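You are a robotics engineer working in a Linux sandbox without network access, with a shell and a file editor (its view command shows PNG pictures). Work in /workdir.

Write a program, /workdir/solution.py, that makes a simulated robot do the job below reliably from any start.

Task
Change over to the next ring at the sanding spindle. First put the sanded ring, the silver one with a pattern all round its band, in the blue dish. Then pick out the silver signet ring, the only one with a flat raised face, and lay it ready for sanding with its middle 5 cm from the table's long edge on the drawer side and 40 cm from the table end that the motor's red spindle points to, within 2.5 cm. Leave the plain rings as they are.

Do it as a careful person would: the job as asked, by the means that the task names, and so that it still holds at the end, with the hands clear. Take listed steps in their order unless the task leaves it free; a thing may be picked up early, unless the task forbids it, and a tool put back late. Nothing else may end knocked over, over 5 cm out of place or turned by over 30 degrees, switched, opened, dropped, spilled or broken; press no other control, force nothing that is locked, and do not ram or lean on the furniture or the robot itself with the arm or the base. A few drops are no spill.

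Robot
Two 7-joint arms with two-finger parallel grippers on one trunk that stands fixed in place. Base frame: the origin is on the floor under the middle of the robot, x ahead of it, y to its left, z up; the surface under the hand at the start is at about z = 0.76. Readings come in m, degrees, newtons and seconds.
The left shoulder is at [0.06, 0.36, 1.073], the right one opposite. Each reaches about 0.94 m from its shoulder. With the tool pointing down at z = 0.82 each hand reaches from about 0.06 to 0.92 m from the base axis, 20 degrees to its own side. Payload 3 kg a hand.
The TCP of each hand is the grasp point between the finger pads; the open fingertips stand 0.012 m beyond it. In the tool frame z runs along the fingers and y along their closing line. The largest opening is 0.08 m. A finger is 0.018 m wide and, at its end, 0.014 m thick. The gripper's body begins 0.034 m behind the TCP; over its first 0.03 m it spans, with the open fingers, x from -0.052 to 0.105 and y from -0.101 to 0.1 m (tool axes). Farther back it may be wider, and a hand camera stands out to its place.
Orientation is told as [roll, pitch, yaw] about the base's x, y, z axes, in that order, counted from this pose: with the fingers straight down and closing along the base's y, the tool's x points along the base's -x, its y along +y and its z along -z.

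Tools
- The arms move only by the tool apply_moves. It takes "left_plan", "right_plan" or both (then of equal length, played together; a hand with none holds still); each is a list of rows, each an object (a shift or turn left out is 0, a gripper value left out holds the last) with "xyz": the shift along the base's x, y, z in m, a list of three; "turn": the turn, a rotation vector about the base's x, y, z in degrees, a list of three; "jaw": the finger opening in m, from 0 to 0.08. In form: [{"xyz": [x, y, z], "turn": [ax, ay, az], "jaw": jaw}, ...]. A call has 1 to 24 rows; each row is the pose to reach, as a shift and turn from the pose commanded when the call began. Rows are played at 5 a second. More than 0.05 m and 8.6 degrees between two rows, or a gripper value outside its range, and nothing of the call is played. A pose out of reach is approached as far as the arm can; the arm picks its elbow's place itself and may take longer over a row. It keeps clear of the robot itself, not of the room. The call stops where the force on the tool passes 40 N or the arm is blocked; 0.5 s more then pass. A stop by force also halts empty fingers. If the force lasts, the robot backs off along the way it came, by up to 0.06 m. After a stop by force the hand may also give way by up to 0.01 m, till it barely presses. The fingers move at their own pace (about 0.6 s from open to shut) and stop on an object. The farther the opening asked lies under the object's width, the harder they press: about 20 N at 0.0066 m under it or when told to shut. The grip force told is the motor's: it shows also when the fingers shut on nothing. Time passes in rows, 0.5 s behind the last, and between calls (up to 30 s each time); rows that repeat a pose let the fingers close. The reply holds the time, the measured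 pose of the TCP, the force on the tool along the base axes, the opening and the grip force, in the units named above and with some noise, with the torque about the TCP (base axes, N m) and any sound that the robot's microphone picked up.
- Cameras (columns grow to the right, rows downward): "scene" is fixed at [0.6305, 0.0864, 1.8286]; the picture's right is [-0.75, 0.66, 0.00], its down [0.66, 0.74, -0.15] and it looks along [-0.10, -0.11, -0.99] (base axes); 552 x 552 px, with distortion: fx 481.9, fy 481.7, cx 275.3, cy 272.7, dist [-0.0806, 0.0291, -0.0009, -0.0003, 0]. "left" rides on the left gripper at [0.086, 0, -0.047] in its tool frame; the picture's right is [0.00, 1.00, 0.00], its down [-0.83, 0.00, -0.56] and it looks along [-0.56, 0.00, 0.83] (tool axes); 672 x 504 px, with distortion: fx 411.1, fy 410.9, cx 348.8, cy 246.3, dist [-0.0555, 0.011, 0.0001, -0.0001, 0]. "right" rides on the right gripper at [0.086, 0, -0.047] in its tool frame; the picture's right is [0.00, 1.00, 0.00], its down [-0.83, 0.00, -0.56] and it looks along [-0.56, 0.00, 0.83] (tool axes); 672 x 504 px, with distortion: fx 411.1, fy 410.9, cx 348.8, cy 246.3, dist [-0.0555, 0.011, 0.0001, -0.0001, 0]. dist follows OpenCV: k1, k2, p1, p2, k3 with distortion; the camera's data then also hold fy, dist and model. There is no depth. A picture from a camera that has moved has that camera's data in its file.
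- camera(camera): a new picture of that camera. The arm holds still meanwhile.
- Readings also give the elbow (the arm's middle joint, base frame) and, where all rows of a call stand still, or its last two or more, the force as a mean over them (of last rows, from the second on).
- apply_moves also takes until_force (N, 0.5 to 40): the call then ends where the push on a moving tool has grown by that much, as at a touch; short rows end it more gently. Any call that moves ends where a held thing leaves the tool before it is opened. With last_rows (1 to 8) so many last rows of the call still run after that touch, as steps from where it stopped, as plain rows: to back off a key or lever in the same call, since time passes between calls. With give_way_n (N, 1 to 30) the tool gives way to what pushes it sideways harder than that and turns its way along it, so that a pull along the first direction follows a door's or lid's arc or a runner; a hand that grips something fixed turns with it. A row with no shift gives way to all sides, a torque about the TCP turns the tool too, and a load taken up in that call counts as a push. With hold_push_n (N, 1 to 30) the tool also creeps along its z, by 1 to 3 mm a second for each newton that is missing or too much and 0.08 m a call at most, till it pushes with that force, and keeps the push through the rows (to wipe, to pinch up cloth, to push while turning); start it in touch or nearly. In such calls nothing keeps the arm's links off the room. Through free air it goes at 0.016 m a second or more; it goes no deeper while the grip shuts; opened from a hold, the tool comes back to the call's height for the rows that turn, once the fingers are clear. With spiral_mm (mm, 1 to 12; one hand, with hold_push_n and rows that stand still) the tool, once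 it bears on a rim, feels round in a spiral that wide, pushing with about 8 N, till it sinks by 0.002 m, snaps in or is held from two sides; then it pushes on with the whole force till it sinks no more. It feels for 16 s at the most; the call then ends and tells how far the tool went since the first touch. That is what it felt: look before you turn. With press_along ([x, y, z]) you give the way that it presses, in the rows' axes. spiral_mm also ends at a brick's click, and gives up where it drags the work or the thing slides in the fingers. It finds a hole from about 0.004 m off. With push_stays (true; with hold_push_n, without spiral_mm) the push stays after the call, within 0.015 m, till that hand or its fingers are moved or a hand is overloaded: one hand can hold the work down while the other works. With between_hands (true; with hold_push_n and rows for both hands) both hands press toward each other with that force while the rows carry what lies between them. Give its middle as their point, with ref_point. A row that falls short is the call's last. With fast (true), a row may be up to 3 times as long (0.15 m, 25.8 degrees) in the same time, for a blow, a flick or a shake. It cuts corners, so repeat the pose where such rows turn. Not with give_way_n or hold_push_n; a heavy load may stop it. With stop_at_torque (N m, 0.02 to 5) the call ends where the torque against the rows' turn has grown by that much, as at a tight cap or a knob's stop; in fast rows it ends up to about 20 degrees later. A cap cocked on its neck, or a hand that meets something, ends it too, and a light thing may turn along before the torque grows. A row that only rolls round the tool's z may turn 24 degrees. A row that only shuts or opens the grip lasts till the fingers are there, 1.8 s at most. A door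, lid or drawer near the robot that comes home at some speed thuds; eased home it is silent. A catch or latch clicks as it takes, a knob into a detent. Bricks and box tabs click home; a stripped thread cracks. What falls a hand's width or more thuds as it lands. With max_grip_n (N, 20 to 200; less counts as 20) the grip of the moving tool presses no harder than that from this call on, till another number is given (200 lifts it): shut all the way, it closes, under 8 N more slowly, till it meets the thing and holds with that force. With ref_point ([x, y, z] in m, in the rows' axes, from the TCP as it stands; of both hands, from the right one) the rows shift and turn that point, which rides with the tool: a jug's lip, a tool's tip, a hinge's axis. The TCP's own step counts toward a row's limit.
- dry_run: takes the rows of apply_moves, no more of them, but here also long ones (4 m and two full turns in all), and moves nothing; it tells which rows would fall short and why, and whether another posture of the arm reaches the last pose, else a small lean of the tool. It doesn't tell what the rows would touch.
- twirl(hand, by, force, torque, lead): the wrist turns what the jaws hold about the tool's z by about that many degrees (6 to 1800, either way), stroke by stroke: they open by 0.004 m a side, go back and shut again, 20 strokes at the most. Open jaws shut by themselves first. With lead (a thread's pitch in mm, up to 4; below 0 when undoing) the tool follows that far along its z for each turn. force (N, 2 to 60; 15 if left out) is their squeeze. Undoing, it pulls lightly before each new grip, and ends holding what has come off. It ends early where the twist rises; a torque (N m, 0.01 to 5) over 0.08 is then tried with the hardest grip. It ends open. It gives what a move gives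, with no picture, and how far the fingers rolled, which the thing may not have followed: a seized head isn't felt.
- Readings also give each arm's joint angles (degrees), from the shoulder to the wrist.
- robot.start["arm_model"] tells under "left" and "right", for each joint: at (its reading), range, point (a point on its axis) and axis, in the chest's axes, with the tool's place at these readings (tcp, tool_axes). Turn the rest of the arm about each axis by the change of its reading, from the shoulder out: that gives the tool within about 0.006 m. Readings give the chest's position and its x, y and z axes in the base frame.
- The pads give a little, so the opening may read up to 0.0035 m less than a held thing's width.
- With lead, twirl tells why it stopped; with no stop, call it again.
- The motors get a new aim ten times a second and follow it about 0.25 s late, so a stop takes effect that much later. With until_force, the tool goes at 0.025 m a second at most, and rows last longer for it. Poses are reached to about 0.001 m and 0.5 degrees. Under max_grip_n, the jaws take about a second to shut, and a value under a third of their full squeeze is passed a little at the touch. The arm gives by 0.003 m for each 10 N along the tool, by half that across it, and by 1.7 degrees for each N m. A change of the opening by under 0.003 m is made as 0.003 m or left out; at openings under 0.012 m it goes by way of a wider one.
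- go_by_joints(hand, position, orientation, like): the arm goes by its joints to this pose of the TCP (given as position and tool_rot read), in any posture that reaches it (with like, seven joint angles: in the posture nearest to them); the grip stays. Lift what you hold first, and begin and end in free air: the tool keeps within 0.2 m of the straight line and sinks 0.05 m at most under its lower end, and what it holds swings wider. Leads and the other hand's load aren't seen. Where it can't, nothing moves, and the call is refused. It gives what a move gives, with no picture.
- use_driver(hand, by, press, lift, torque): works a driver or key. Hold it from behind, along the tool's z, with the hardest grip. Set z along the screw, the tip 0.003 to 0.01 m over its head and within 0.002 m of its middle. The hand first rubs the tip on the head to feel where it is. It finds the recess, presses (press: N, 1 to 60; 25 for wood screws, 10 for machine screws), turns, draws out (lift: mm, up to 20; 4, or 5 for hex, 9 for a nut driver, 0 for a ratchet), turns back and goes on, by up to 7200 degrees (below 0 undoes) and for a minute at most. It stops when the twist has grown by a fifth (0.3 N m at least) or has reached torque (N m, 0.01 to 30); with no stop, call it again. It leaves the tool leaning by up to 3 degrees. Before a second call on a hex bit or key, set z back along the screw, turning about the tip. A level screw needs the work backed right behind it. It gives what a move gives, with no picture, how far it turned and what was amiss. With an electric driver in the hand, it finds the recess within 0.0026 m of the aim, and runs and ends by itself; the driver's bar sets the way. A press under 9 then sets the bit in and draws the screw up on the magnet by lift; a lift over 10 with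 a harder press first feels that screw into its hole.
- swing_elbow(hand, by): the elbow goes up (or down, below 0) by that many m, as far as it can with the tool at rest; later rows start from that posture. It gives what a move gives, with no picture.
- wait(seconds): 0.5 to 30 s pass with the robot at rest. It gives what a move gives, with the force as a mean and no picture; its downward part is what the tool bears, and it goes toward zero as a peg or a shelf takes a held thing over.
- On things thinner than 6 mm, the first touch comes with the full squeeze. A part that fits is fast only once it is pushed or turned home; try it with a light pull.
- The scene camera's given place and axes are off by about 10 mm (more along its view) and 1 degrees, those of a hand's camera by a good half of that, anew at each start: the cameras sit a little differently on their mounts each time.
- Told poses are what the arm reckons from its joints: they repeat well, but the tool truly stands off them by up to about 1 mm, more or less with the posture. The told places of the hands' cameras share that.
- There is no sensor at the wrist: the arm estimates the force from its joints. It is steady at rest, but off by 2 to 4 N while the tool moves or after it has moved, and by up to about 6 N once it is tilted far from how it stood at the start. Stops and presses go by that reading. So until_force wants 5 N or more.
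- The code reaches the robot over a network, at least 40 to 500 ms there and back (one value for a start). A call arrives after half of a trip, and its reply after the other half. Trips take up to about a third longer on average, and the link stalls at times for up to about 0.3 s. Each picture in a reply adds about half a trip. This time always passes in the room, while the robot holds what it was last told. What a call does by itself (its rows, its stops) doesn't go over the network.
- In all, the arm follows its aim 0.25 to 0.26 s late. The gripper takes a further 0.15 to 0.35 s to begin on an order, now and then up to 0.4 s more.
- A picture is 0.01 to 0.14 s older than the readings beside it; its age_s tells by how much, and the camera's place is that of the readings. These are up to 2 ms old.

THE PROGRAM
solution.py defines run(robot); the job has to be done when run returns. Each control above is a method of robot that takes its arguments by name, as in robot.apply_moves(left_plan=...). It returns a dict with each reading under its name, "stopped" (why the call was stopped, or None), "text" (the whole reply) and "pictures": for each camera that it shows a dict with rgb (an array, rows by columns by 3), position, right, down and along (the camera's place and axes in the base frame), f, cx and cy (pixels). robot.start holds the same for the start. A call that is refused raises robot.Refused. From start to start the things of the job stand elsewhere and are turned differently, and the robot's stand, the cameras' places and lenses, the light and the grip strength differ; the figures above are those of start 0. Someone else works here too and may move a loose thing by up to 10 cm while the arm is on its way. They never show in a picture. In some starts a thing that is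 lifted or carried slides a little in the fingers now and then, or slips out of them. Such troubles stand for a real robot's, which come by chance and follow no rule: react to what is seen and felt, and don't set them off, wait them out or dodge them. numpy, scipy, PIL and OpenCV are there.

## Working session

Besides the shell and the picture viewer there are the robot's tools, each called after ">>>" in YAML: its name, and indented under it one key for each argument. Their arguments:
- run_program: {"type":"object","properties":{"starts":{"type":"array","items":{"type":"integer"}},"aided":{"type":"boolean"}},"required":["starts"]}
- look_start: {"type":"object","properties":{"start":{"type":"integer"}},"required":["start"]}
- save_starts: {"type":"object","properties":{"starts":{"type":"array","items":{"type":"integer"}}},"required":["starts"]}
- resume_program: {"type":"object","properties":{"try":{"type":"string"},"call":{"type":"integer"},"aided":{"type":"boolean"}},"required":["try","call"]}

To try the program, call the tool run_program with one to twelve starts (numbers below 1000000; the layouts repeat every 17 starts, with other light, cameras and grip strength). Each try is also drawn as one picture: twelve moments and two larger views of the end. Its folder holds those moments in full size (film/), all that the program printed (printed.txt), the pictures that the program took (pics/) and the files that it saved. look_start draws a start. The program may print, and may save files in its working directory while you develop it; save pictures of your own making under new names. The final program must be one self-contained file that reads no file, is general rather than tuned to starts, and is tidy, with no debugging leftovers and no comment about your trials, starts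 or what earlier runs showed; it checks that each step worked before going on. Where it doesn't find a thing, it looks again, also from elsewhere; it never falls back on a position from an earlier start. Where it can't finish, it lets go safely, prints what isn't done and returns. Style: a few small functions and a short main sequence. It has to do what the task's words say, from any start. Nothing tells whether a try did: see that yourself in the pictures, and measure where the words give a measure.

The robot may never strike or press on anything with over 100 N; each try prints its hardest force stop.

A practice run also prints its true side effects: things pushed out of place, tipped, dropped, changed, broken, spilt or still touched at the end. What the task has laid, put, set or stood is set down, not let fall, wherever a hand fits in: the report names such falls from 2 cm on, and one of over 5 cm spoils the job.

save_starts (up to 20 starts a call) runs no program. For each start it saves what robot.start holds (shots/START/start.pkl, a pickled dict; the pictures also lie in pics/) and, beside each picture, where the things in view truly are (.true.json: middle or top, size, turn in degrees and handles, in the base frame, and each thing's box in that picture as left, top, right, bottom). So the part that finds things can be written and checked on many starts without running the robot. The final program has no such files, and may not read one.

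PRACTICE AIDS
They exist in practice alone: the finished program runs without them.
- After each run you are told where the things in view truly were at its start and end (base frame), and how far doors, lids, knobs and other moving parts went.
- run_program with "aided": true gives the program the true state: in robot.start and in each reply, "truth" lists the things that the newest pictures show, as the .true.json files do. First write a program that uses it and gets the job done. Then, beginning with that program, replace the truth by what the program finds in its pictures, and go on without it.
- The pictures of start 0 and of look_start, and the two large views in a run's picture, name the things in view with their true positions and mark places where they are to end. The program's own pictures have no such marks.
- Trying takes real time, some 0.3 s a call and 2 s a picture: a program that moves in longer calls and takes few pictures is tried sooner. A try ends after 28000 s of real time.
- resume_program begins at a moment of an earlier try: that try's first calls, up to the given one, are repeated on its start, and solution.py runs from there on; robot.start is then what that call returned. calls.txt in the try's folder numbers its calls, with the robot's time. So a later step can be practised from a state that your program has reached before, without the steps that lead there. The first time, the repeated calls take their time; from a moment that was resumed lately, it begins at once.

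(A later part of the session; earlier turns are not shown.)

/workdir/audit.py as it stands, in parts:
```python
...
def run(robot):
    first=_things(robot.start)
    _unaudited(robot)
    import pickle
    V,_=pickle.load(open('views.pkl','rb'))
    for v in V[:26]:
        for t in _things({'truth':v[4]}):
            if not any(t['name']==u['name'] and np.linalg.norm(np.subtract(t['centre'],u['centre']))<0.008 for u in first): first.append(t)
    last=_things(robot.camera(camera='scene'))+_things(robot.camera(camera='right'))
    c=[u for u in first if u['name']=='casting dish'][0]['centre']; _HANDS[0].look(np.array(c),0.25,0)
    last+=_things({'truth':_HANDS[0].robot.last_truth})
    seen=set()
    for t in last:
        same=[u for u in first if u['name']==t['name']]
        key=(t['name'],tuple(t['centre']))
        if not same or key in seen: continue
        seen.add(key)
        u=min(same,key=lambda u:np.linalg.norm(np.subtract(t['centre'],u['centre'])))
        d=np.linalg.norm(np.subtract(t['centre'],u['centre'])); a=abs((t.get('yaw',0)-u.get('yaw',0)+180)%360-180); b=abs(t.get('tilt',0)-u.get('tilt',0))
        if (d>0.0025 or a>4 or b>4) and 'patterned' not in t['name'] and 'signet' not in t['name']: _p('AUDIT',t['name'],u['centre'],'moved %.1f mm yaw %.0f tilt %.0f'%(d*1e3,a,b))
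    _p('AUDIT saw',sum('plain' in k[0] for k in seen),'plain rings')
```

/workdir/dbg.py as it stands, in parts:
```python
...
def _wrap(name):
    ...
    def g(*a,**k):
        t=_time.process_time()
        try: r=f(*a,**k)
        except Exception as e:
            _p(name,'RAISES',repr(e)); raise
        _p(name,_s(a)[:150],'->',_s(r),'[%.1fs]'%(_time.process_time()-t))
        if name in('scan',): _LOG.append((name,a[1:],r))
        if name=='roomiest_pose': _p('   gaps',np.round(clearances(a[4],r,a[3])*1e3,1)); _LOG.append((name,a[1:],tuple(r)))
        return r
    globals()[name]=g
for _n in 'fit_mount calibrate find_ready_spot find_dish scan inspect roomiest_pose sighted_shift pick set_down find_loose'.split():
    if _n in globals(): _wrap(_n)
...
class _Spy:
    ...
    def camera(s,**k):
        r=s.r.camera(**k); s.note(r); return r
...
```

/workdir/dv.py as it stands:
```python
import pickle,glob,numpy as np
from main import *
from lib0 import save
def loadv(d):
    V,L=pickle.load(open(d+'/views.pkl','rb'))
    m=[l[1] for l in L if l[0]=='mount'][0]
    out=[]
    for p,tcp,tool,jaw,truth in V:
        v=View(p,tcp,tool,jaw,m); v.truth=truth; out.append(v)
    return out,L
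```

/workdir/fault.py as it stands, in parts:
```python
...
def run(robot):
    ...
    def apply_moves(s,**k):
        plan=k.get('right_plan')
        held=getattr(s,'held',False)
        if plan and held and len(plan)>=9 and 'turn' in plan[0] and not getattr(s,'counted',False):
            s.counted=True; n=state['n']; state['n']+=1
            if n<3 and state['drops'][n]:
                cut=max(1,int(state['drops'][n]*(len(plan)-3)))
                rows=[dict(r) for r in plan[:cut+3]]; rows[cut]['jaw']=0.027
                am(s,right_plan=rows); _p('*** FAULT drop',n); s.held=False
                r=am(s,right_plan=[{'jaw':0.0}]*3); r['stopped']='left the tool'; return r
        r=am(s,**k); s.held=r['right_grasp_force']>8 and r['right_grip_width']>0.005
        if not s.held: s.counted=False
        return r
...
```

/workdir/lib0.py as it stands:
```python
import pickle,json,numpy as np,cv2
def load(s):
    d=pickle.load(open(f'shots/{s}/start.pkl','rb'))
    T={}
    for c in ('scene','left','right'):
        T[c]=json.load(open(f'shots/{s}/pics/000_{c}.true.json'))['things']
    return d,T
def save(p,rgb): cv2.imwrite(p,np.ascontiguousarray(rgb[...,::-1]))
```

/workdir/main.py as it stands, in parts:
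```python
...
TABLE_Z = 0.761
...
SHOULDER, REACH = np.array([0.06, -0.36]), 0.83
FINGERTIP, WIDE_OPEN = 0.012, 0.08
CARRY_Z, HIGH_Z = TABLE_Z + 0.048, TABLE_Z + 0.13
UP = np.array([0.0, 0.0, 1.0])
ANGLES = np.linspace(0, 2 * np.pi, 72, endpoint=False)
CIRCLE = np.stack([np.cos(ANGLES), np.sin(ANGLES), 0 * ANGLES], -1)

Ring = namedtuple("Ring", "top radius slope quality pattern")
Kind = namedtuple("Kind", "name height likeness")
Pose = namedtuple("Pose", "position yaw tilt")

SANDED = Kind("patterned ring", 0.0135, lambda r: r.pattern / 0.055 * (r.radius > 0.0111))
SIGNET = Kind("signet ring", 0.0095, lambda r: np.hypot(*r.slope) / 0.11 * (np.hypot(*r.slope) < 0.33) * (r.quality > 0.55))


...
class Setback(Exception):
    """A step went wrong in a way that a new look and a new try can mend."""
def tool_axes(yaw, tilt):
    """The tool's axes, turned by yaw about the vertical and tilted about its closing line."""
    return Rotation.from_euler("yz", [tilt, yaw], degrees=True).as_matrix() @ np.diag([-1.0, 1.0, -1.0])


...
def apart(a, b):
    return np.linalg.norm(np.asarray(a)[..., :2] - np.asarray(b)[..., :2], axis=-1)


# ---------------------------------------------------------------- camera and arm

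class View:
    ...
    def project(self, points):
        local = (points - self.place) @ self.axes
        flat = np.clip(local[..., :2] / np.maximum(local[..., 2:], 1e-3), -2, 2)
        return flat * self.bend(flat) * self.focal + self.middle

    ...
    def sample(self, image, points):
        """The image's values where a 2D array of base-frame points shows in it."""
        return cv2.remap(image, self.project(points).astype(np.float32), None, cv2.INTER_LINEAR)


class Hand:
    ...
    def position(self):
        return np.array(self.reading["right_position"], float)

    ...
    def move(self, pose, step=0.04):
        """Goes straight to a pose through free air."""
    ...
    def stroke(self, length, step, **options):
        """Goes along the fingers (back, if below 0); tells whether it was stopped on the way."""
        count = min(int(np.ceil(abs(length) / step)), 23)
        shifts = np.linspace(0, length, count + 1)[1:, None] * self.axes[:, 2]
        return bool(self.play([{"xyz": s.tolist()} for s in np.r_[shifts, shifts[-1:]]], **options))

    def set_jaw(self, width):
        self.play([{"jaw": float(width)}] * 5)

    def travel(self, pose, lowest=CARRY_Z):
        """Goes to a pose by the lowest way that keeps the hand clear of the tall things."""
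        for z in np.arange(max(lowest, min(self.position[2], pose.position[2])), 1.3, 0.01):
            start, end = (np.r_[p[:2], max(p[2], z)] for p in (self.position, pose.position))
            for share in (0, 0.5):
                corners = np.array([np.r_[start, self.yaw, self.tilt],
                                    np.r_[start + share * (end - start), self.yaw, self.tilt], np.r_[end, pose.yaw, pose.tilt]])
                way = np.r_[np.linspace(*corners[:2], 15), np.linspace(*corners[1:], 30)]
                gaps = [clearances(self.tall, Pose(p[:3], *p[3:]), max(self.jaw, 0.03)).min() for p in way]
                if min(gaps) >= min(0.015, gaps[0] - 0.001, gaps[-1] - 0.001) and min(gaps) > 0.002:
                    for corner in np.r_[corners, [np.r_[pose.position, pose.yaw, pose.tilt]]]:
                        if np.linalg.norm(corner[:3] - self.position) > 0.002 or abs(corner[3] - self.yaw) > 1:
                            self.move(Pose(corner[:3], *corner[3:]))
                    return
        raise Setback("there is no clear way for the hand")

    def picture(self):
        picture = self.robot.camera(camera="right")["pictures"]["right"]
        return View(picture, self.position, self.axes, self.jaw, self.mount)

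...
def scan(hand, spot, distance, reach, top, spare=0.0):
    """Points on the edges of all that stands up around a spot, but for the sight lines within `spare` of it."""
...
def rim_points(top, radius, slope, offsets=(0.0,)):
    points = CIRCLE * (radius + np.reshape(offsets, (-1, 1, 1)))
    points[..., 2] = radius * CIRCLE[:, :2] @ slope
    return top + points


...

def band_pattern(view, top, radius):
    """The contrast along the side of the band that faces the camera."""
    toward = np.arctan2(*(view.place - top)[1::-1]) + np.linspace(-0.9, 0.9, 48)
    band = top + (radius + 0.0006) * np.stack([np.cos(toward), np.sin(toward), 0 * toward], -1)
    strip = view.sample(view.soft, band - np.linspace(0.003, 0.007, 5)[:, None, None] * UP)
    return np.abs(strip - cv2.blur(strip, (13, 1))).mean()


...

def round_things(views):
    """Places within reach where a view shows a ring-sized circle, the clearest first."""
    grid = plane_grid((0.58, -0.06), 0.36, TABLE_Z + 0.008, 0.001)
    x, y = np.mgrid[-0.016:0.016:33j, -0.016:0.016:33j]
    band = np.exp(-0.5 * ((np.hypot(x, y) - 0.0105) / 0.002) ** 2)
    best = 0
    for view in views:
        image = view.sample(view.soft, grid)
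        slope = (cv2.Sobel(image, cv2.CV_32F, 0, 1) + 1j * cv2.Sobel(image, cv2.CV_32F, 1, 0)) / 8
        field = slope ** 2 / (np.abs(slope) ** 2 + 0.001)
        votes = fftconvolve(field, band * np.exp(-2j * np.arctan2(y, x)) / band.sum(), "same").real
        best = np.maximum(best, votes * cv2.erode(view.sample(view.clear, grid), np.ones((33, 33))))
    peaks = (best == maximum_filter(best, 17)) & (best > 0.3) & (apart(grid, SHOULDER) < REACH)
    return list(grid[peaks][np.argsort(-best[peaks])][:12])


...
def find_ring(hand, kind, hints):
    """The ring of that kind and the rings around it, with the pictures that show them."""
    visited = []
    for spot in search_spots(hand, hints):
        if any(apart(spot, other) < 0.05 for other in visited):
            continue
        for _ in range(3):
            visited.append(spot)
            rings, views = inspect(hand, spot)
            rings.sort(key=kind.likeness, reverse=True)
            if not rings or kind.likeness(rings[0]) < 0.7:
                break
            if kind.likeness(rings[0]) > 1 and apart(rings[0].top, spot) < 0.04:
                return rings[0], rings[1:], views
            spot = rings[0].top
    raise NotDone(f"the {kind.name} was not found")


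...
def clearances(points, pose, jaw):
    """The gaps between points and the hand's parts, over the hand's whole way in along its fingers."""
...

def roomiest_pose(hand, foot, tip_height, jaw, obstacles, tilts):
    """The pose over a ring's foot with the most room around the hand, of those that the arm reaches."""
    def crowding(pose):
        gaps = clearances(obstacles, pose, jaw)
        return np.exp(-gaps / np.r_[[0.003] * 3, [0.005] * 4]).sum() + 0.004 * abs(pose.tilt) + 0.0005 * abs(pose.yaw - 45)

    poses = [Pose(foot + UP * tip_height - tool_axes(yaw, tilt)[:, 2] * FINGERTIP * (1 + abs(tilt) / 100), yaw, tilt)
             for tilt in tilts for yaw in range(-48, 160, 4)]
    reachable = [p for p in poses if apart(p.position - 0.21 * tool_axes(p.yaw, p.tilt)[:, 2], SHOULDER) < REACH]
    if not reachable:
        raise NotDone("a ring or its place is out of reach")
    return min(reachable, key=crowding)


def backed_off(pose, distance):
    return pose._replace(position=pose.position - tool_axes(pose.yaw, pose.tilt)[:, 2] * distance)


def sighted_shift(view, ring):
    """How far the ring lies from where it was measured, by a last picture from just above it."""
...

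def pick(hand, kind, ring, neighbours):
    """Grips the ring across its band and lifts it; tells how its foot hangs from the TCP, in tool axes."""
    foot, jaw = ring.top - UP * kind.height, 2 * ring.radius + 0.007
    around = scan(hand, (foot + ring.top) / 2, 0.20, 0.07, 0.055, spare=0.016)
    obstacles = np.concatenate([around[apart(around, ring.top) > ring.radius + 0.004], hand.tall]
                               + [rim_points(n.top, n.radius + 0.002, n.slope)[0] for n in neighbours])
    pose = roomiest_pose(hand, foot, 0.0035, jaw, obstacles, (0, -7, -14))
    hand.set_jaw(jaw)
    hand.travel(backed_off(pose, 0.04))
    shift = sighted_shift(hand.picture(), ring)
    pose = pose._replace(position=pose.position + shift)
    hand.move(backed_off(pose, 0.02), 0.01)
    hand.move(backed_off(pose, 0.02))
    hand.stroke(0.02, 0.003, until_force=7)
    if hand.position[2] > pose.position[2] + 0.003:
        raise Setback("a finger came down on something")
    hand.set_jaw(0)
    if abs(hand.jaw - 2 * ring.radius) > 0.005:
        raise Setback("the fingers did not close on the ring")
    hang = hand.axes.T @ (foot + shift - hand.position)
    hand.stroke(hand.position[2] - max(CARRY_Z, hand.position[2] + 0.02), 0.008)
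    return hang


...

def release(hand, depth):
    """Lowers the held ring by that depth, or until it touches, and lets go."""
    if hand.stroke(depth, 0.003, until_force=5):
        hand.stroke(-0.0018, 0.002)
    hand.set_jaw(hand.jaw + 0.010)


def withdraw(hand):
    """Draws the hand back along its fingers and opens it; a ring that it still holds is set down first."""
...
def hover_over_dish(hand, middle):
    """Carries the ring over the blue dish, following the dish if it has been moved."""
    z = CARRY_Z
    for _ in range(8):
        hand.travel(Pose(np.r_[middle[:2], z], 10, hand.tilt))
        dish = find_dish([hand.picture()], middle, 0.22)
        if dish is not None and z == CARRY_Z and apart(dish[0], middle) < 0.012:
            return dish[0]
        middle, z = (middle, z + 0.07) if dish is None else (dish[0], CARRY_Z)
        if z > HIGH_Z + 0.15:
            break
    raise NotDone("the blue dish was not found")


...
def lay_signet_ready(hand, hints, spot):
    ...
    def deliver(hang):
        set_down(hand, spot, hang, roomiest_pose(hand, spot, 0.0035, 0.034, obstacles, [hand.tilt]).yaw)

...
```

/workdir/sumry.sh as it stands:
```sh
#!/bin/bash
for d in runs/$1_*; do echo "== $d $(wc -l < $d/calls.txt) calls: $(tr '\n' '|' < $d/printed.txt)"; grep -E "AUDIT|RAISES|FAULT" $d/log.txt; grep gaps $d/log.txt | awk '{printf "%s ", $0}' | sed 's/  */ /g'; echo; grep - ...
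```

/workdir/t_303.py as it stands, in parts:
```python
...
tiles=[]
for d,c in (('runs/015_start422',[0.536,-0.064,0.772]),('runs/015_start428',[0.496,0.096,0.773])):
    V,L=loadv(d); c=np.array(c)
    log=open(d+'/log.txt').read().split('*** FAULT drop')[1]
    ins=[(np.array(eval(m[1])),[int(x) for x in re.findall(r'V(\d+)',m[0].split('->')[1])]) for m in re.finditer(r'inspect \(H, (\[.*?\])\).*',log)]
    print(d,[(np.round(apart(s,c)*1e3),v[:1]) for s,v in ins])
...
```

View /workdir/viz/a.png

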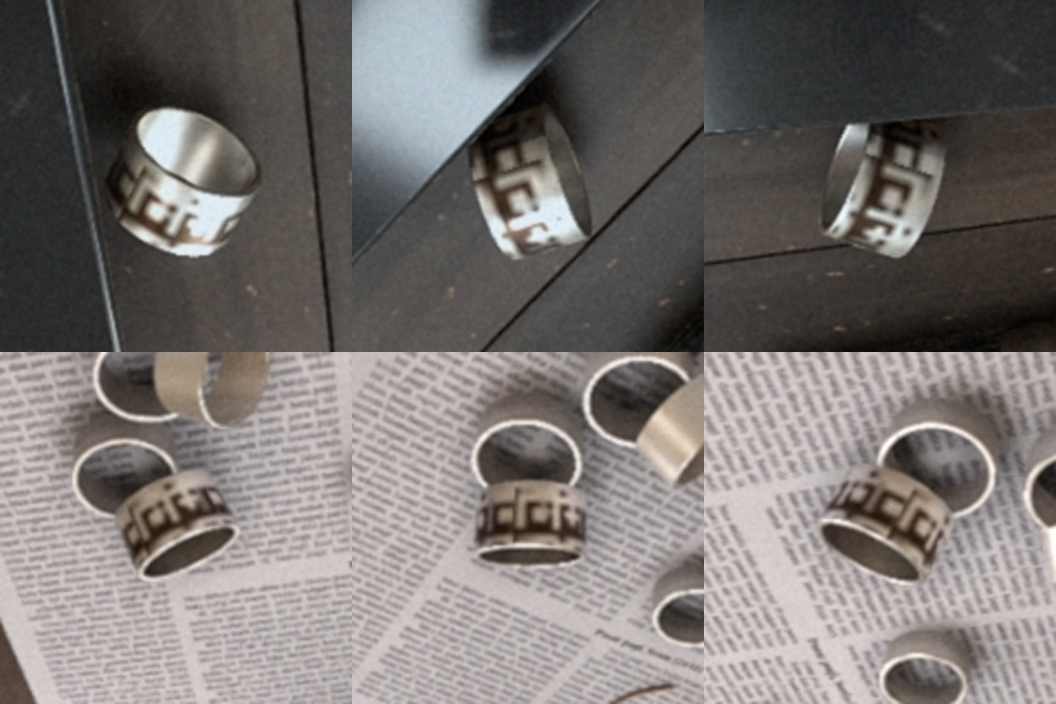

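```bash
cd /workdir && cat > t_tum.py <<'E'
from dv import *
import re,time,sys
R=0.0117; H=0.0135
def edge_fields(view):
    image = cv2.GaussianBlur(view.soft, (0, 0), 1.0)
    slope = (cv2.Sobel(image, cv2.CV_32F, 1, 0) + 1j * cv2.Sobel(image, cv2.CV_32F, 0, 1)) / 8
    field = slope ** 2 / (np.abs(slope) ** 2 + 0.003) * view.clear
    return cv2.GaussianBlur(np.dstack([field.real, field.imag, np.abs(field)]).astype(np.float32), (0, 0), 1.5)

def unit(v): return v/np.linalg.norm(v,axis=-1,keepdims=True)
def band_fit(view, fields, middles, axes):
    toward = view.place - middles
    axes = axes * np.sign((toward * axes).sum(-1, keepdims=True))
    side = unit(np.cross(axes, toward))
    circle = middles[:, None] + R * CIRCLE[::3, :2] @ np.stack([side, np.cross(side, axes)], 1)
    near, far = (circle[:, :n] + sign * H / 2 * axes[:, None] for n, sign in ((24, 1), (13, -1)))
    scores=[]
    for rim in near,far:
        course = np.diff(view.project(rim), axis=1) @ [1, 1j]
        field = view.sample(fields, (rim[:, 1:] + rim[:, :-1]) / 2)[..., :2] @ [1, 1j]
        scores.append(-(field * np.conj(course) / course).real)
    return np.concatenate(scores,1).mean(1), view.sample(fields, circle[:, 3:10])[..., 2].mean(1)

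def tumbled(views, spot, seed=0,n=30000):
    fields=[edge_fields(v) for v in views]
    rng=np.random.default_rng(seed)
    x=np.c_[rng.uniform((-.05,-.05,.007),(.05,.05,.022),(n,3))+np.r_[spot[:2],TABLE_Z], unit(rng.normal(size=(n,3)))]
    for spread in (1,.8,.6,.4,.25,.15,.1):
        e,p=np.mean([band_fit(v,f,x[:,:3],unit(x[:,3:])) for v,f in zip(views,fields)],0)
        o=np.argsort(-e*p)[:300]; best=(e[o[0]],p[o[0]],x[o[0],:3],unit(x[o[0],3:]))
        x=(x[o]+rng.normal(size=(30,300,6))*spread*np.r_[[.002]*3,[.25]*3]).reshape(-1,6)
    return best
if __name__=='__main__':
  for d,c in (('runs/011_start303',[0.558,0.057,0.772]),('runs/015_start422',[0.536,-0.064,0.772]),('runs/015_start428',[0.496,0.096,0.773])):
    V,L=loadv(d); c=np.array(c)
    log=open(d+'/log.txt').read().split('*** FAULT drop')[1]
    ins=[(np.array(eval(m[1])),[int(x) for x in re.findall(r'V(\d+)',m[0].split('->')[1])]) for m in re.finditer(r'inspect \(H, (\[.*?\])\).*',log)]
    print(d)
    for s,vs in ins:
        for seed in range(3 if apart(s,c)<.07 else 1):
            t=time.time(); e,p,m,a=tumbled([V[n] for n in vs],s,seed)
            print('  off',np.round((c-s)[:2]*1e3),'e %.2f p %.2f ep %.3f'%(e,p,e*p),'err',np.round((m-c)*1e3,1),'tilt %.0f'%np.degrees(np.arccos(abs(a[2]))),'%.1fs'%(time.time()-t))
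E
python3 t_tum.py
```

```text
runs/011_start303
  off [-14.  48.] e 0.46 p 0.65 ep 0.299 err [-2.   0.6  1.5] tilt 89 2.2s
  off [-14.  48.] e 0.45 p 0.66 ep 0.298 err [-2.   0.7  1.7] tilt 89 2.1s
  off [-14.  48.] e 0.45 p 0.66 ep 0.298 err [-2.1  0.6  1.6] tilt 89 2.1s
  off [ 0. -1.] e 0.50 p 0.61 ep 0.304 err [-1.7  0.7  0.7] tilt 89 1.9s
  off [ 0. -1.] e 0.49 p 0.62 ep 0.304 err [-1.8  0.6  1.1] tilt 90 1.9s
  off [ 0. -1.] e 0.50 p 0.62 ep 0.305 err [-1.8  0.6  0.9] tilt 90 2.0s
  off [-138.   23.] e 0.19 p 0.59 ep 0.113 err [113.4  -8.    0.6] tilt 43 1.8s
  off [-145.   87.] e 0.30 p 0.53 ep 0.157 err [ 122.5 -108.2    2.9] tilt 19 1.9s
  off [ 78. -81.] e 0.27 p 0.50 ep 0.133 err [-101.9   91.6   -0.2] tilt 30 1.8s
  off [  57. -139.] e 0.27 p 0.55 ep 0.149 err [-102.4   90.3   -6.2] tilt 20 1.7s
  off [ -80. -142.] e 0.29 p 0.65 ep 0.190 err [ 64.9 117.4  -5.9] tilt 50 1.8s
  off [197.  61.] e 0.22 p 0.70 ep 0.155 err [-197.   -63.    -9.1] tilt 15 1.7s
  off [156. 213.] e 0.32 p 0.44 ep 0.139 err [-148.8 -209.4    3.9] tilt 51 1.7s
  off [158. 264.] e 0.42 p 0.29 ep 0.124 err [-179.4 -210.5   -5.5] tilt 63 1.8s
  off [-206.   99.] e 0.14 p 0.75 ep 0.107 err [ 199.8 -103.5   -1.2] tilt 38 1.8s
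  off [ 156. -236.] e 0.27 p 0.77 ep 0.206 err [-157.   227.4   -6.4] tilt 60 1.7s
runs/015_start422
  off [-63.  56.] e 0.23 p 0.84 ep 0.194 err [ 108.4 -103.2   -2.8] tilt 68 1.6s
  off [0. 0.] e 0.44 p 0.66 ep 0.294 err [0.8 0.8 0.3] tilt 90 1.6s
  off [0. 0.] e 0.45 p 0.65 ep 0.295 err [ 0.9  0.9 -0. ] tilt 90 1.6s
  off [0. 0.] e 0.45 p 0.65 ep 0.295 err [0.8 0.8 0.2] tilt 90 1.6s
  off [-168.  -32.] e 0.30 p 0.54 ep 0.161 err [146.3  12.4   2.7] tilt 19 1.6s
  off [-161.  -97.] e 0.21 p 0.56 ep 0.118 err [216.  119.1  -2.9] tilt 54 1.6s
  off [133.  93.] e 0.40 p 0.37 ep 0.146 err [-153.4  -62.7   -8.9] tilt 66 1.6s
  off [137. 153.] e 0.39 p 0.33 ep 0.128 err [-158.1 -104.1   -4.7] tilt 67 1.6s
  off [173. -59.] e 0.22 p 0.69 ep 0.154 err [-173.6   57.    -9.7] tilt 16 1.6s
  off [  54. -200.] e 0.25 p 0.55 ep 0.135 err [-78.5 212.5  -0.6] tilt 25 1.7s
  off [-103. -261.] e 0.29 p 0.69 ep 0.198 err [ 88.6 234.6  -6. ] tilt 65 1.6s
  off [  33. -259.] e 0.23 p 0.66 ep 0.149 err [-78.2 209.6  -6.4] tilt 32 1.6s
  off [-228.  -19.] e 0.17 p 0.66 ep 0.115 err [219.3  15.8   2.9] tilt 35 1.6s
runs/015_start428
  off [-14.  43.] e 0.47 p 0.71 ep 0.336 err [-0.5 -0.5 -1.4] tilt 36 1.6s
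  off [-14.  43.] e 0.47 p 0.72 ep 0.337 err [-0.4 -0.3 -1.5] tilt 36 1.7s
  off [-14.  43.] e 0.47 p 0.72 ep 0.337 err [-0.5 -0.2 -1.5] tilt 36 1.7s
  off [ -5. -48.] e 0.47 p 0.76 ep 0.357 err [-0.4 -0.3 -1.7] tilt 38 1.7s
  off [ -5. -48.] e 0.47 p 0.76 ep 0.357 err [-0.5 -0.5 -1.3] tilt 38 1.7s
  off [ -5. -48.] e 0.47 p 0.76 ep 0.357 err [-0.5 -0.3 -1.4] tilt 38 1.7s
  off [-142.  -50.] e 0.31 p 0.66 ep 0.206 err [126.4  25.5  -7.1] tilt 63 1.7s
  off [135. 152.] e 0.23 p 0.68 ep 0.159 err [-134.8 -152.8  -10. ] tilt 14 1.7s
  off [-200.  113.] e 0.22 p 0.68 ep 0.147 err [176.7 -98.6   0.5] tilt 40 1.7s
  off [-208.  179.] e 0.31 p 0.56 ep 0.176 err [ 185.2 -197.8    1.6] tilt 20 1.7s
  off [ 91. 294.] e 0.40 p 0.39 ep 0.157 err [-114.4 -274.8  -11. ] tilt 65 1.8s
  off [ 96. 356.] e 0.44 p 0.35 ep 0.154 err [-117.9 -304.    -6.7] tilt 62 1.6s
  off [-62. 390.] e 0.23 p 0.45 ep 0.104 err [  36.1 -397.    -2. ] tilt 70 1.7s
  off [41.  3.] e 0.46 p 0.71 ep 0.324 err [-0.6 -0.3 -0.9] tilt 36 1.7s
  off [41.  3.] e 0.46 p 0.71 ep 0.324 err [-0.5 -0.3 -1.1] tilt 36 1.7s
  off [41.  3.] e 0.45 p 0.71 ep 0.324 err [-0.6 -0.3 -0.9] tilt 36 1.8s
  off [  93. -144.] e 0.27 p 0.76 ep 0.202 err [-94.2 138.   -7.1] tilt 61 1.7s
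  off [-267.  191.] e 0.19 p 0.69 ep 0.135 err [ 258.1 -194.6    2.4] tilt 35 1.8s
```

```bash
cd /workdir && cat > t_tum2.py <<'E'
from t_tum import *
T=[];F=[]
for d in sorted(glob.glob('runs/01[145]_*'))[int(sys.argv[1])::2]:
    V,L=loadv(d); log=open(d+'/log.txt').read()
    for m in re.finditer(r'inspect \(H, (\[.*?\])\).*',log):
        s=np.array(eval(m[1])); vs=[V[int(x)] for x in re.findall(r'V(\d+)',m[0].split('->')[1])]
        if len(vs)<3: continue
        c=[t['centre'] for v in vs for t in v.truth if 'patterned' in t['name']]
        e,p,mid,a=tumbled(vs,s)
        if c and apart(c[0],mid)<0.006: T.append((round(e*p,3),round(e,2),round(p,2),round(np.linalg.norm(mid-c[0])*1e3,1),int(np.degrees(np.arccos(abs(a[2]))))))
        else: F.append((round(e*p,3),round(e,2),round(p,2),d[-3:],'MISSED' if c and np.abs(c[0]-s)[:2].max()<.05 else '',np.round(mid,3).tolist()))
f=lambda x:str(x).replace('np.float64','').replace('(','').replace(')','')
print(len(T),'true low',[f(x) for x in sorted(T)[:5]],'err',np.percentile([t[3] for t in T],[50,90,100])); print(len(F),'false high',[f(x) for x in sorted(F)[::-1][:5]],'missed',sum(x[4]=='MISSED' for x in F))
E
OMP_NUM_THREADS=1 python3 t_tum2.py 0 & OMP_NUM_THREADS=1 python3 t_tum2.py 1; wait
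```

```text
41 true low ['0.274, 0.42, 0.65, 1.4, 6', '0.276, 0.42, 0.66, 2.2, 5', '0.283, 0.45, 0.63, 1.3, 9', '0.287, 0.44, 0.65, 1.6, 9', '0.299, 0.46, 0.65, 2.6, 89'] err [1.6 2.4 2.7]
49 false high ["0.312, 0.49, 0.64, '421', '', [0.596, 0.027, 0.781]", "0.31, 0.43, 0.72, '421', '', [0.587, 0.028, 0.762]", "0.289, 0.39, 0.74, '305', '', [0.528, -0.018, 0.762]", "0.262, 0.38, 0.7, '425', '', [0.575, 0.082, 0.761]", "0.251, 0.35, 0.72, '425', '', [0.575, 0.081, 0.761]"] missed 0
44 true low ['0.268, 0.42, 0.64, 1.2, 10', '0.269, 0.43, 0.63, 1.4, 9', '0.275, 0.43, 0.64, 1.1, 10', '0.281, 0.44, 0.63, 1.8, 9', '0.291, 0.45, 0.65, 1.2, 3'] err [1.5  2.37 3.1 ]
63 false high ["0.363, 0.47, 0.78, '302', '', [0.57, 0.021, 0.766]", "0.29, 0.46, 0.62, '430', '', [0.598, -0.035, 0.781]", "0.286, 0.46, 0.62, '406', 'MISSED', [0.568, 0.129, 0.764]", "0.279, 0.46, 0.6, '306', '', [0.701, 0.007, 0.779]", "0.241, 0.33, 0.73, '306', '', [0.647, 0.039, 0.763]"] missed 1
```

```bash
cd /workdir && python3 - <<'E'
s=open('t_tum.py').read()
s=s.replace("def tumbled(",'''def bp(view, top, radius, axis):
    side = unit(np.cross(axis, view.place - top))
    turn = np.linspace(-0.9, 0.9, 48)[:, None]
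    band = top + (radius + 0.0006) * (np.cos(turn) * np.cross(side, axis) + np.sin(turn) * side)
    strip = view.sample(view.soft, band - np.linspace(0.003, 0.007, 5)[:, None, None] * axis)
    return np.abs(strip - cv2.blur(strip, (13, 1))).mean()
def tumbled(''')
s=s.replace("        o=np.argsort(-e*p)[:300]","        up=np.abs(unit(x[:,3:])[:,2]); e=e*(x[:,2]-R*np.sqrt(1-up**2)-H/2*up>TABLE_Z-0.004)\n        o=np.argsort(-e*p)[:300]")
open('t_tum.py','w').write(s)
s=open('t_tum2.py').read()
s=s.replace("        if c and apart","        a=a*np.sign(a[2]); pat=[round(float(np.min([bp(v,mid+a*.005,0.0114,a) for v in vs])),3),round(float(np.median([bp(v,mid+a*.005,0.0114,a) for v in vs])),3)]\n        if c and apart")
s=s.replace("T.append((round(e*p,3),","T.append((round(e*p,3),pat,").replace("F.append((round(e*p,3),","F.append((round(e*p,3),pat,").replace("t[3]","t[4]").replace("x[4]==","x[5]==")
s=s.replace(",np.round(mid,3).tolist()))",",np.round(mid,3).tolist(),int(np.degrees(np.arccos(a[2])))))")
s+="\nprint('true pattern',np.percentile([t[1] for t in T],[0,10,50],axis=0).T,'tumbled',[f(t) for t in T if t[-1]>25])\n"
open('t_tum2.py','w').write(s)
E
OMP_NUM_THREADS=1 python3 t_tum2.py 0 & OMP_NUM_THREADS=1 python3 t_tum2.py 1; wait
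```

```text
41 true low ['0.274, [0.104, 0.115], 0.43, 0.64, 1.6, 6', '0.276, [0.125, 0.13], 0.42, 0.66, 2.0, 5', '0.282, [0.097, 0.101], 0.44, 0.64, 0.9, 9', '0.287, [0.109, 0.109], 0.44, 0.65, 1.6, 9', '0.298, [0.163, 0.169], 0.46, 0.64, 2.3, 89'] err [1.6 2.4 7.8]
49 false high ["0.336, [0.018, 0.019], 0.49, 0.68, '421', '', [0.594, 0.019, 0.783], 42", "0.308, [0.036, 0.036], 0.38, 0.82, '421', '', [0.588, 0.028, 0.771], 20", "0.237, [0.039, 0.041], 0.33, 0.73, '305', '', [0.53, -0.016, 0.772], 32", "0.234, [0.027, 0.082], 0.29, 0.82, '305', '', [0.527, -0.017, 0.775], 25", "0.231, [0.042, 0.1], 0.3, 0.78, '423', '', [0.53, 0.007, 0.777], 23"] missed 0
true pattern [[0.039 0.047 0.125]
 [0.048 0.099 0.135]] tumbled ['0.298, [0.163, 0.169], 0.46, 0.64, 2.3, 89', '0.304, [0.152, 0.156], 0.5, 0.61, 2.0, 89', '0.331, [0.039, 0.049], 0.39, 0.85, 7.8, 29']
45 true low ['0.267, [0.093, 0.099], 0.42, 0.64, 1.1, 10', '0.269, [0.1, 0.107], 0.42, 0.64, 1.7, 9', '0.275, [0.097, 0.101], 0.43, 0.64, 1.0, 9', '0.28, [0.094, 0.097], 0.45, 0.63, 1.4, 9', '0.285, [0.113, 0.117], 0.44, 0.65, 1.9, 7'] err [1.5  2.46 3.  ]
62 false high ["0.36, [0.019, 0.024], 0.44, 0.82, '302', '', [0.569, 0.022, 0.769], 27", "0.289, [0.013, 0.015], 0.46, 0.63, '430', '', [0.599, -0.04, 0.781], 39", "0.28, [0.012, 0.013], 0.47, 0.59, '306', '', [0.7, 0.016, 0.779], 40", "0.216, [0.047, 0.147], 0.27, 0.8, '430', '', [0.551, -0.007, 0.776], 26", "0.211, [0.052, 0.09], 0.28, 0.76, '306', '', [0.648, 0.039, 0.776], 34"] missed 0
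true pattern [[0.059  0.088  0.115 ]
 [0.089  0.0998 0.129 ]] tumbled ['0.294, [0.16, 0.183], 0.45, 0.65, 1.1, 89', '0.337, [0.16, 0.162], 0.47, 0.72, 1.4, 36', '0.356, [0.167, 0.179], 0.47, 0.76, 1.7, 37', '0.324, [0.161, 0.164], 0.46, 0.71, 1.2, 36']
```

```bash
cd /workdir && python3 - <<'E'
s=open('main.py').read()
def rep(a,b):
    global s
    assert s.count(a)==1,(s.count(a),a)
    s=s.replace(a,b)
rep('''CARRY_Z, HIGH_Z = TABLE_Z + 0.048, TABLE_Z + 0.13
''','''LIFT, LOW_Z, HIGH_Z = 0.031, TABLE_Z + 0.048, TABLE_Z + 0.13
YAWS = range(-48, 160, 4)
''')
rep('''Ring = namedtuple("Ring", "top radius slope quality pattern")
Kind = namedtuple("Kind", "name height likeness")''','''Ring = namedtuple("Ring", "top radius slope quality pattern axis", defaults=[UP])
Kind = namedtuple("Kind", "name radius width likeness")''')
rep('''SANDED = Kind("patterned ring", 0.0135, lambda r: r.pattern / 0.055 * (r.radius > 0.0111))
SIGNET = Kind("signet ring", 0.0095, lambda r: np.hypot(*r.slope) / 0.11 * (np.hypot(*r.slope) < 0.33) * (r.quality > 0.55))
''','''SANDED = Kind("patterned ring", 0.0117, 0.0135, lambda r: r.pattern / 0.055 * (r.radius > 0.0111))
SIGNET = Kind("signet ring", 0.0107, 0.0095,
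              lambda r: np.hypot(*r.slope) / 0.11 * (np.hypot(*r.slope) < 0.33) * (r.quality > 0.55))
''')
rep('''# ---------------------------------------------------------------- camera and arm
''','''def unit(vectors):
    return vectors / np.linalg.norm(vectors, axis=-1, keepdims=True)


# ---------------------------------------------------------------- camera and arm
''')
rep("def travel(self, pose, lowest=CARRY_Z):","def travel(self, pose):")
rep("np.arange(max(lowest, min(","np.arange(max(LOW_Z, min(")
rep('''def band_pattern(view, top, radius):
    """The contrast along the side of the band that faces the camera."""
    toward = np.arctan2(*(view.place - top)[1::-1]) + np.linspace(-0.9, 0.9, 48)
    band = top + (radius + 0.0006) * np.stack([np.cos(toward), np.sin(toward), 0 * toward], -1)
    strip = view.sample(view.soft, band - np.linspace(0.003, 0.007, 5)[:, None, None] * UP)
''','''def band_pattern(view, top, radius, axis=UP):
    """The contrast along the side of the band that faces the camera."""
    side, turns = unit(np.cross(axis, view.place - top)), np.linspace(-0.9, 0.9, 48)[:, None]
    band = top + (radius + 0.0006) * (np.cos(turns) * np.cross(side, axis) + np.sin(turns) * side)
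    strip = view.sample(view.soft, band - np.linspace(0.003, 0.007, 5)[:, None, None] * axis)
''')
rep('''def round_things(views):''','''def standing_height(kind, axis):
    return 2 * kind.radius * apart(axis, UP) + kind.width * np.abs(axis[..., 2])


def edge_field(view):
    """For each pixel, the cosine and sine of its slope's doubled angle, and its edge strength."""
    image = cv2.GaussianBlur(view.soft, (0, 0), 1.0)
    slope = (cv2.Sobel(image, cv2.CV_32F, 1, 0) + 1j * cv2.Sobel(image, cv2.CV_32F, 0, 1)) / 8
    field = slope ** 2 / (np.abs(slope) ** 2 + 0.003) * view.clear
    return cv2.GaussianBlur(np.dstack([field.real, field.imag, np.abs(field)]).astype(np.float32), (0, 0), 1.5)


def band_fit(view, field, middles, axes):
    """For poses of the patterned ring: how well edges follow both rims, and how busy the band looks."""
    toward = view.place - middles
    axes = axes * np.sign((toward * axes).sum(-1, keepdims=True))
    side = unit(np.cross(axes, toward))
    circle = middles[:, None] + SANDED.radius * CIRCLE[::3, :2] @ np.stack([side, np.cross(side, axes)], 1)
    half, following = SANDED.width / 2 * axes[:, None], []
    for rim in (circle + half, circle[:, :13] - half):
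        course = np.diff(view.project(rim), axis=1) @ [1, 1j]
        edges = view.sample(field, (rim[:, 1:] + rim[:, :-1]) / 2)[..., :2] @ [1, 1j]
        following.append(-(edges * np.conj(course) / course).real)
    return np.concatenate(following, 1).mean(1), view.sample(field, circle[:, 3:10])[..., 2].mean(1)


def tumbled_rings(views, spot):
    """The patterned ring, if it leans or stands on its edge near a spot, as it may after a fall."""
    fields, random = [edge_field(view) for view in views], np.random.default_rng(0)
    middles = np.r_[spot[:2], TABLE_Z] + random.uniform((-0.05, -0.05, 0.007), (0.05, 0.05, 0.022), (30000, 3))
    axes = unit(random.normal(size=middles.shape))
    for spread in (1, 0.8, 0.6, 0.4, 0.25, 0.15, 0):
        scores = np.mean([band_fit(view, field, middles, axes) for view, field in zip(views, fields)], 0).prod(0)
        scores *= middles[:, 2] - standing_height(SANDED, axes) / 2 > TABLE_Z - 0.004
        best = np.repeat(np.argsort(-scores)[:300], 30)
        middles = middles[best] + random.normal(0, 0.002 * spread, (len(best), 3))
        axes = unit(axes[best] + random.normal(0, 0.25 * spread, (len(best), 3)))
    middle, axis = middles[0], axes[0]
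    pattern = min(band_pattern(view, middle + 0.005 * axis, SANDED.radius, axis) for view in views)
    top = middle + UP * standing_height(SANDED, axis) / 2
    return [Ring(top, SANDED.radius, (0, 0), 1, pattern, axis)] if scores.max() > 0.25 and pattern > 0.08 else []


def round_things(views):''')
rep('''            rings.sort(key=kind.likeness, reverse=True)
''','''            if kind is SANDED and all(kind.likeness(ring) < 0.7 for ring in rings):
                rings += tumbled_rings(views, spot)
            rings.sort(key=kind.likeness, reverse=True)
''')
rep("def roomiest_pose(hand, foot, tip_height, jaw, obstacles, tilts):\n    \"\"\"The pose over a ring's foot with the most room around the hand, of those that the arm reaches.\"\"\"",
    "def roomiest_pose(hand, tips, jaw, obstacles, tilts, yaws=YAWS):\n    \"\"\"Of the poses in reach that bring the fingertips to a place, the one with the most room around the hand.\"\"\"")
rep('''    poses = [Pose(foot + UP * tip_height - tool_axes(yaw, tilt)[:, 2] * FINGERTIP * (1 + abs(tilt) / 100), yaw, tilt)
             for tilt in tilts for yaw in range(-48, 160, 4)]''','''    poses = [backed_off(Pose(tips, yaw, tilt), FINGERTIP * (1 + abs(tilt) / 100)) for tilt in tilts for yaw in yaws]''')
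rep("def roomiest_pose(hand, tips,","def roomiest_pose(tips,")
a=s.index("def pick(hand"); b=s.index("def release(hand")
s=s[:a]+'''def plan_grip(hand, ring, foot, neighbours, span, on_edge):
    """Maps what stands around a ring and tells the pose in which the open fingers fit around it."""
    around = scan(hand, (foot + ring.top) / 2, 0.20, 0.07, 0.055, spare=0.016)
    obstacles = np.concatenate([around[apart(around, ring.top) > ring.radius + 0.004], hand.tall]
                               + [rim_points(n.top, n.radius + 0.002, n.slope)[0] for n in neighbours])
    yaws = [yaw for yaw in YAWS if abs(tool_axes(yaw, 0)[:, 0 if on_edge else 1] @ ring.axis) < 0.12]
    tips = ring.top - UP * 0.006 if on_edge else foot + UP * TIP_HEIGHT
    return roomiest_pose(tips, span + JAW_PLAY, obstacles, (0, -7, -14), yaws)


def pick(hand, kind, ring, neighbours):
    """Grips the ring across its band, or by its faces if it is on edge, and lifts it.

    Tells how its foot hangs from the TCP, in tool axes.
    """
    foot, on_edge = ring.top - UP * standing_height(kind, ring.axis), abs(ring.axis[2]) < 0.3
    span = kind.width if on_edge else 2 * ring.radius
    pose = plan_grip(hand, ring, foot, neighbours, span, on_edge)
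    hand.set_jaw(span + JAW_PLAY)
    hand.travel(backed_off(pose, 0.04))
    shift = sighted_shift(hand.picture(), ring) if ring.axis is UP else 0
    pose = pose._replace(position=pose.position + shift)
    hand.move(backed_off(pose, 0.02), 0.01)
    hand.move(backed_off(pose, 0.02))
    hand.stroke(0.02, 0.003, until_force=7)
    if hand.position[2] > pose.position[2] + 0.003:
        raise Setback("a finger came down on something")
    hand.set_jaw(0)
    if abs(hand.jaw - span) > 0.005:
        raise Setback("the fingers did not close on the ring")
    hang = hand.axes.T @ (foot + shift - hand.position)
    hand.stroke(-LIFT, 0.008)
    return hang


def set_down(hand, place, hang, yaw):
    """Lowers the held ring onto its place without pressing, lets go and draws back."""
    pose = Pose(place - tool_axes(yaw, hand.tilt) @ hang, yaw, hand.tilt)
    hand.travel(backed_off(pose, LIFT - place[2] + TABLE_Z))
    release(hand, (pose.position - hand.position) @ hand.axes[:, 2] - 0.0007)
    withdraw(hand)


'''+s[b:]
rep("FINGERTIP, WIDE_OPEN = 0.012, 0.08\n","FINGERTIP, TIP_HEIGHT, JAW_PLAY, WIDE_OPEN = 0.012, 0.0035, 0.007, 0.08\n")
rep('''    z = CARRY_Z
    for _ in range(8):''','''    z = low = hand.position[2]
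    for _ in range(8):''')
rep("z == CARRY_Z and","z == low and")
rep("(dish[0], CARRY_Z)","(dish[0], low)")
rep("roomiest_pose(hand, spot, 0.0035, 0.034, obstacles, [hand.tilt]).yaw","roomiest_pose(spot + UP * TIP_HEIGHT, 0.034, obstacles, [hand.tilt]).yaw")
assert 'CARRY_Z' not in s and 'kind.height' not in s
open('main.py','w').write(s)
d=open('dbg.py').read()
d=d.replace("clearances(a[4],r,a[3])","clearances(a[2],r,a[1])").replace("set_down find_loose","set_down tumbled_rings")
open('dbg.py','w').write(d)
E
python3 -c "import main"; cat main.py dbg.py > solution.py; for t in 011_start303 015_start422 015_start428; do echo $t; grep -n -m2 wait runs/$t/calls.txt; done
```

```text
011_start303
44:44 66.5 s wait
137:137 195.0 s wait
015_start422
37:37 59.5 s wait
68:68 107.2 s wait
015_start428
37:37 63.6 s wait
68:68 113.3 s wait
```

>>> resume_program:
  try: "runs/011_start303"
  call: 46
  aided: true

```text
start 303: the program ran to its end; ended at 255 s after 114 calls; force stops 0; side effects: none; picture: runs/016_start303/film.png
truly, at the start (base frame, m): large patterned polished silver ring middle [0.47, 0.2, 0.767], turned -90.0 degrees; dish for sanded rings middle [0.698, -0.197, 0.769], turned 165.0 degrees; mid-size cast silver signet ring middle [0.697, -0.001, 0.769], turned -140.0 degrees; newspaper before the tray top [0.39, 0.2, 0.762], turned -90.0 degrees; sanding spindle middle [0.461, 0.368, 0.845], turned to 0.0 degrees (shut 0.0, open 360.0); dust tray middle [0.529, 0.329, 0.783], turned -87.0 degrees; lower newspaper sheet middle [0.542, 0.29, 0.76], its own corners [[0.345, 0.441, 0.76], [0.37, 0.112, 0.76], [0.738, 0.139, 0.761], [0.714, 0.468, 0.761]], 100% lying open; upper newspaper sheet middle [0.54, 0.268, 0.761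], its own corners [[0.343, 0.435, 0.761], [0.352, 0.091, 0.765], [0.737, 0.1, 0.764], [0.728, 0.445, 0.766]], 100% lying open; wire scrap middle [0.505, 0.378, 0.765], turned -90.0 degrees; brown wire scrap middle [0.445, 0.307, 0.765], turned -90.0 degrees; wire scrap middle [0.45, 0.349, 0.765], turned -90.0 degrees; brown wire scrap middle [0.543, 0.209, 0.762], turned -90.0 degrees; small narrow plain cast silver ring middle [0.503, 0.196, 0.765], turned -90.0 degrees; wire scrap middle [0.448, 0.385, 0.765], turned -90.0 degrees; small narrow plain cast silver ring middle [0.402, 0.292, 0.764], turned -90.0 degrees; red polishing mop middle [0.635, 0.194, 0.769], turned -90.0 degrees
truly, at the end (base frame, m): large patterned polished silver ring middle [0.705, -0.196, 0.776], turned 10.0 degrees; dish for sanded rings middle [0.698, -0.197, 0.769], turned 165.0 degrees; mid-size cast silver signet ring middle [0.398, 0.14, 0.765], turned -147.0 degrees; newspaper before the tray top [0.39, 0.2, 0.762], turned -90.0 degrees; mid-size wide plain polished silver ring middle [0.455, 0.158, 0.772], turned -166.0 degrees; mid-size wide plain polished silver ring middle [0.457, 0.145, 0.766], turned 147.0 degrees; mid-size wide plain cast silver ring middle [0.482, 0.137, 0.765], turned -90.0 degrees; small narrow plain cast silver ring middle [0.503, 0.196, 0.765], turned -90.0 degrees; paint brush middle [0.465, 0.005, 0.768], turned 6.0 degrees; small narrow plain cast silver ring middle [0.402, 0.292, 0.764], turned -90.0 degrees; brown wire scrap middle [0.543, 0.209, 0.762], turned -90.0 degrees; brown wire scrap middle [0.445, 0.307, 0.765], turned -90.0 degrees; upper newspaper sheet middle [0.54, 0.268, 0.761], its own corners [[0.343, 0.435, 0.761], [0.352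, 0.091, 0.766], [0.737, 0.1, 0.764], [0.728, 0.445, 0.766]], 100% lying open; sanding spindle middle [0.461, 0.368, 0.845], turned to 0.0 degrees (shut 0.0, open 360.0); lower newspaper sheet middle [0.542, 0.29, 0.76], its own corners [[0.345, 0.441, 0.76], [0.37, 0.112, 0.76], [0.738, 0.139, 0.761], [0.714, 0.468, 0.761]], 100% lying open; wire scrap middle [0.45, 0.349, 0.765], turned -90.0 degrees
truly, parts that move: sanding spindle turns from 0 (shut) to 360 (open) degrees: 0 at the start, 0 to 0 on the way, 0 at the end; kitchen scale tare button slides from 0 (shut) to 2 (open) mm: -0 at the start, -0 to -0 on the way, -0 at the end
Done.
```

>>> resume_program:
  try: "runs/015_start422"
  call: 70
  aided: true

```text
start 422: the program ran to its end; ended at 320 s after 125 calls; force stops 0; side effects: none; picture: runs/017_start422/film.png
truly, at the start (base frame, m): large patterned polished silver ring middle [0.47, 0.2, 0.767], turned -90.0 degrees; dish for sanded rings middle [0.698, -0.197, 0.769], turned 165.0 degrees; mid-size cast silver signet ring middle [0.697, -0.001, 0.769], turned -140.0 degrees; newspaper before the tray top [0.39, 0.2, 0.762], turned -90.0 degrees; sanding spindle middle [0.461, 0.368, 0.845], turned to 0.0 degrees (shut 0.0, open 360.0); dust tray middle [0.529, 0.329, 0.783], turned -87.0 degrees; lower newspaper sheet middle [0.542, 0.29, 0.76], its own corners [[0.345, 0.441, 0.76], [0.37, 0.112, 0.76], [0.738, 0.139, 0.761], [0.714, 0.468, 0.761]], 100% lying open; kitchen scale middle [0.49, -0.16, 0.769], turned -94.0 degrees; upper newspaper sheet middle [0.54, 0.268, 0.761], its own corners [[0.343, 0.435, 0.761], [0.352, 0.091, 0.765], [0.737, 0.1, 0.764], [0.728, 0.445, 0.766]], 100%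 lying open; wire scrap middle [0.505, 0.378, 0.765], turned -90.0 degrees; brown wire scrap middle [0.543, 0.209, 0.762], turned -90.0 degrees; red polishing mop middle [0.635, 0.194, 0.769], turned -90.0 degrees; small narrow plain cast silver ring middle [0.503, 0.196, 0.765], turned -90.0 degrees; small narrow plain cast silver ring middle [0.402, 0.292, 0.764], turned -90.0 degrees; mid-size wide plain polished silver ring middle [0.455, 0.157, 0.772], turned -168.0 degrees; mid-size wide plain cast silver ring middle [0.482, 0.137, 0.765], turned -90.0 degrees
truly, at the end (base frame, m): large patterned polished silver ring middle [0.686, -0.198, 0.776], turned -170.0 degrees; dish for sanded rings middle [0.698, -0.197, 0.769], turned 165.0 degrees; mid-size cast silver signet ring middle [0.402, 0.14, 0.765], turned 130.0 degrees; newspaper before the tray top [0.39, 0.2, 0.762], turned -90.0 degrees; mid-size wide plain polished silver ring middle [0.455, 0.158, 0.772], turned -166.0 degrees; mid-size wide plain polished silver ring middle [0.457, 0.145, 0.766], turned 147.0 degrees; mid-size wide plain cast silver ring middle [0.482, 0.137, 0.765], turned -90.0 degrees; paint brush middle [0.465, 0.005, 0.768], turned 6.0 degrees; small narrow plain cast silver ring middle [0.503, 0.196, 0.765], turned -90.0 degrees; small narrow plain cast silver ring middle [0.402, 0.292, 0.764], turned -90.0 degrees; brown wire scrap middle [0.543, 0.209, 0.762], turned -90.0 degrees; upper newspaper sheet middle [0.54, 0.268, 0.761], its own corners [[0.343, 0.435, 0.761], [0.352, 0.091, 0.765], [0.737, 0.1, 0.764], [0.728, 0.445, 0.766]], 100% lying open; sanding spindle middle [0.461, 0.368, 0.845], turned to 0.0 degrees (shut 0.0, open 360.0); lower newspaper sheet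 middle [0.542, 0.29, 0.76], its own corners [[0.345, 0.441, 0.76], [0.37, 0.112, 0.76], [0.738, 0.139, 0.761], [0.714, 0.468, 0.761]], 100% lying open; wire scrap middle [0.45, 0.349, 0.765], turned -90.0 degrees; dust tray middle [0.529, 0.329, 0.783], turned -87.0 degrees
truly, parts that move: sanding spindle turns from 0 (shut) to 360 (open) degrees: 0 at the start, 0 to 0 on the way, 0 at the end; kitchen scale tare button slides from 0 (shut) to 2 (open) mm: -0 at the start, -0 to -0 on the way, -0 at the end
Done.
```

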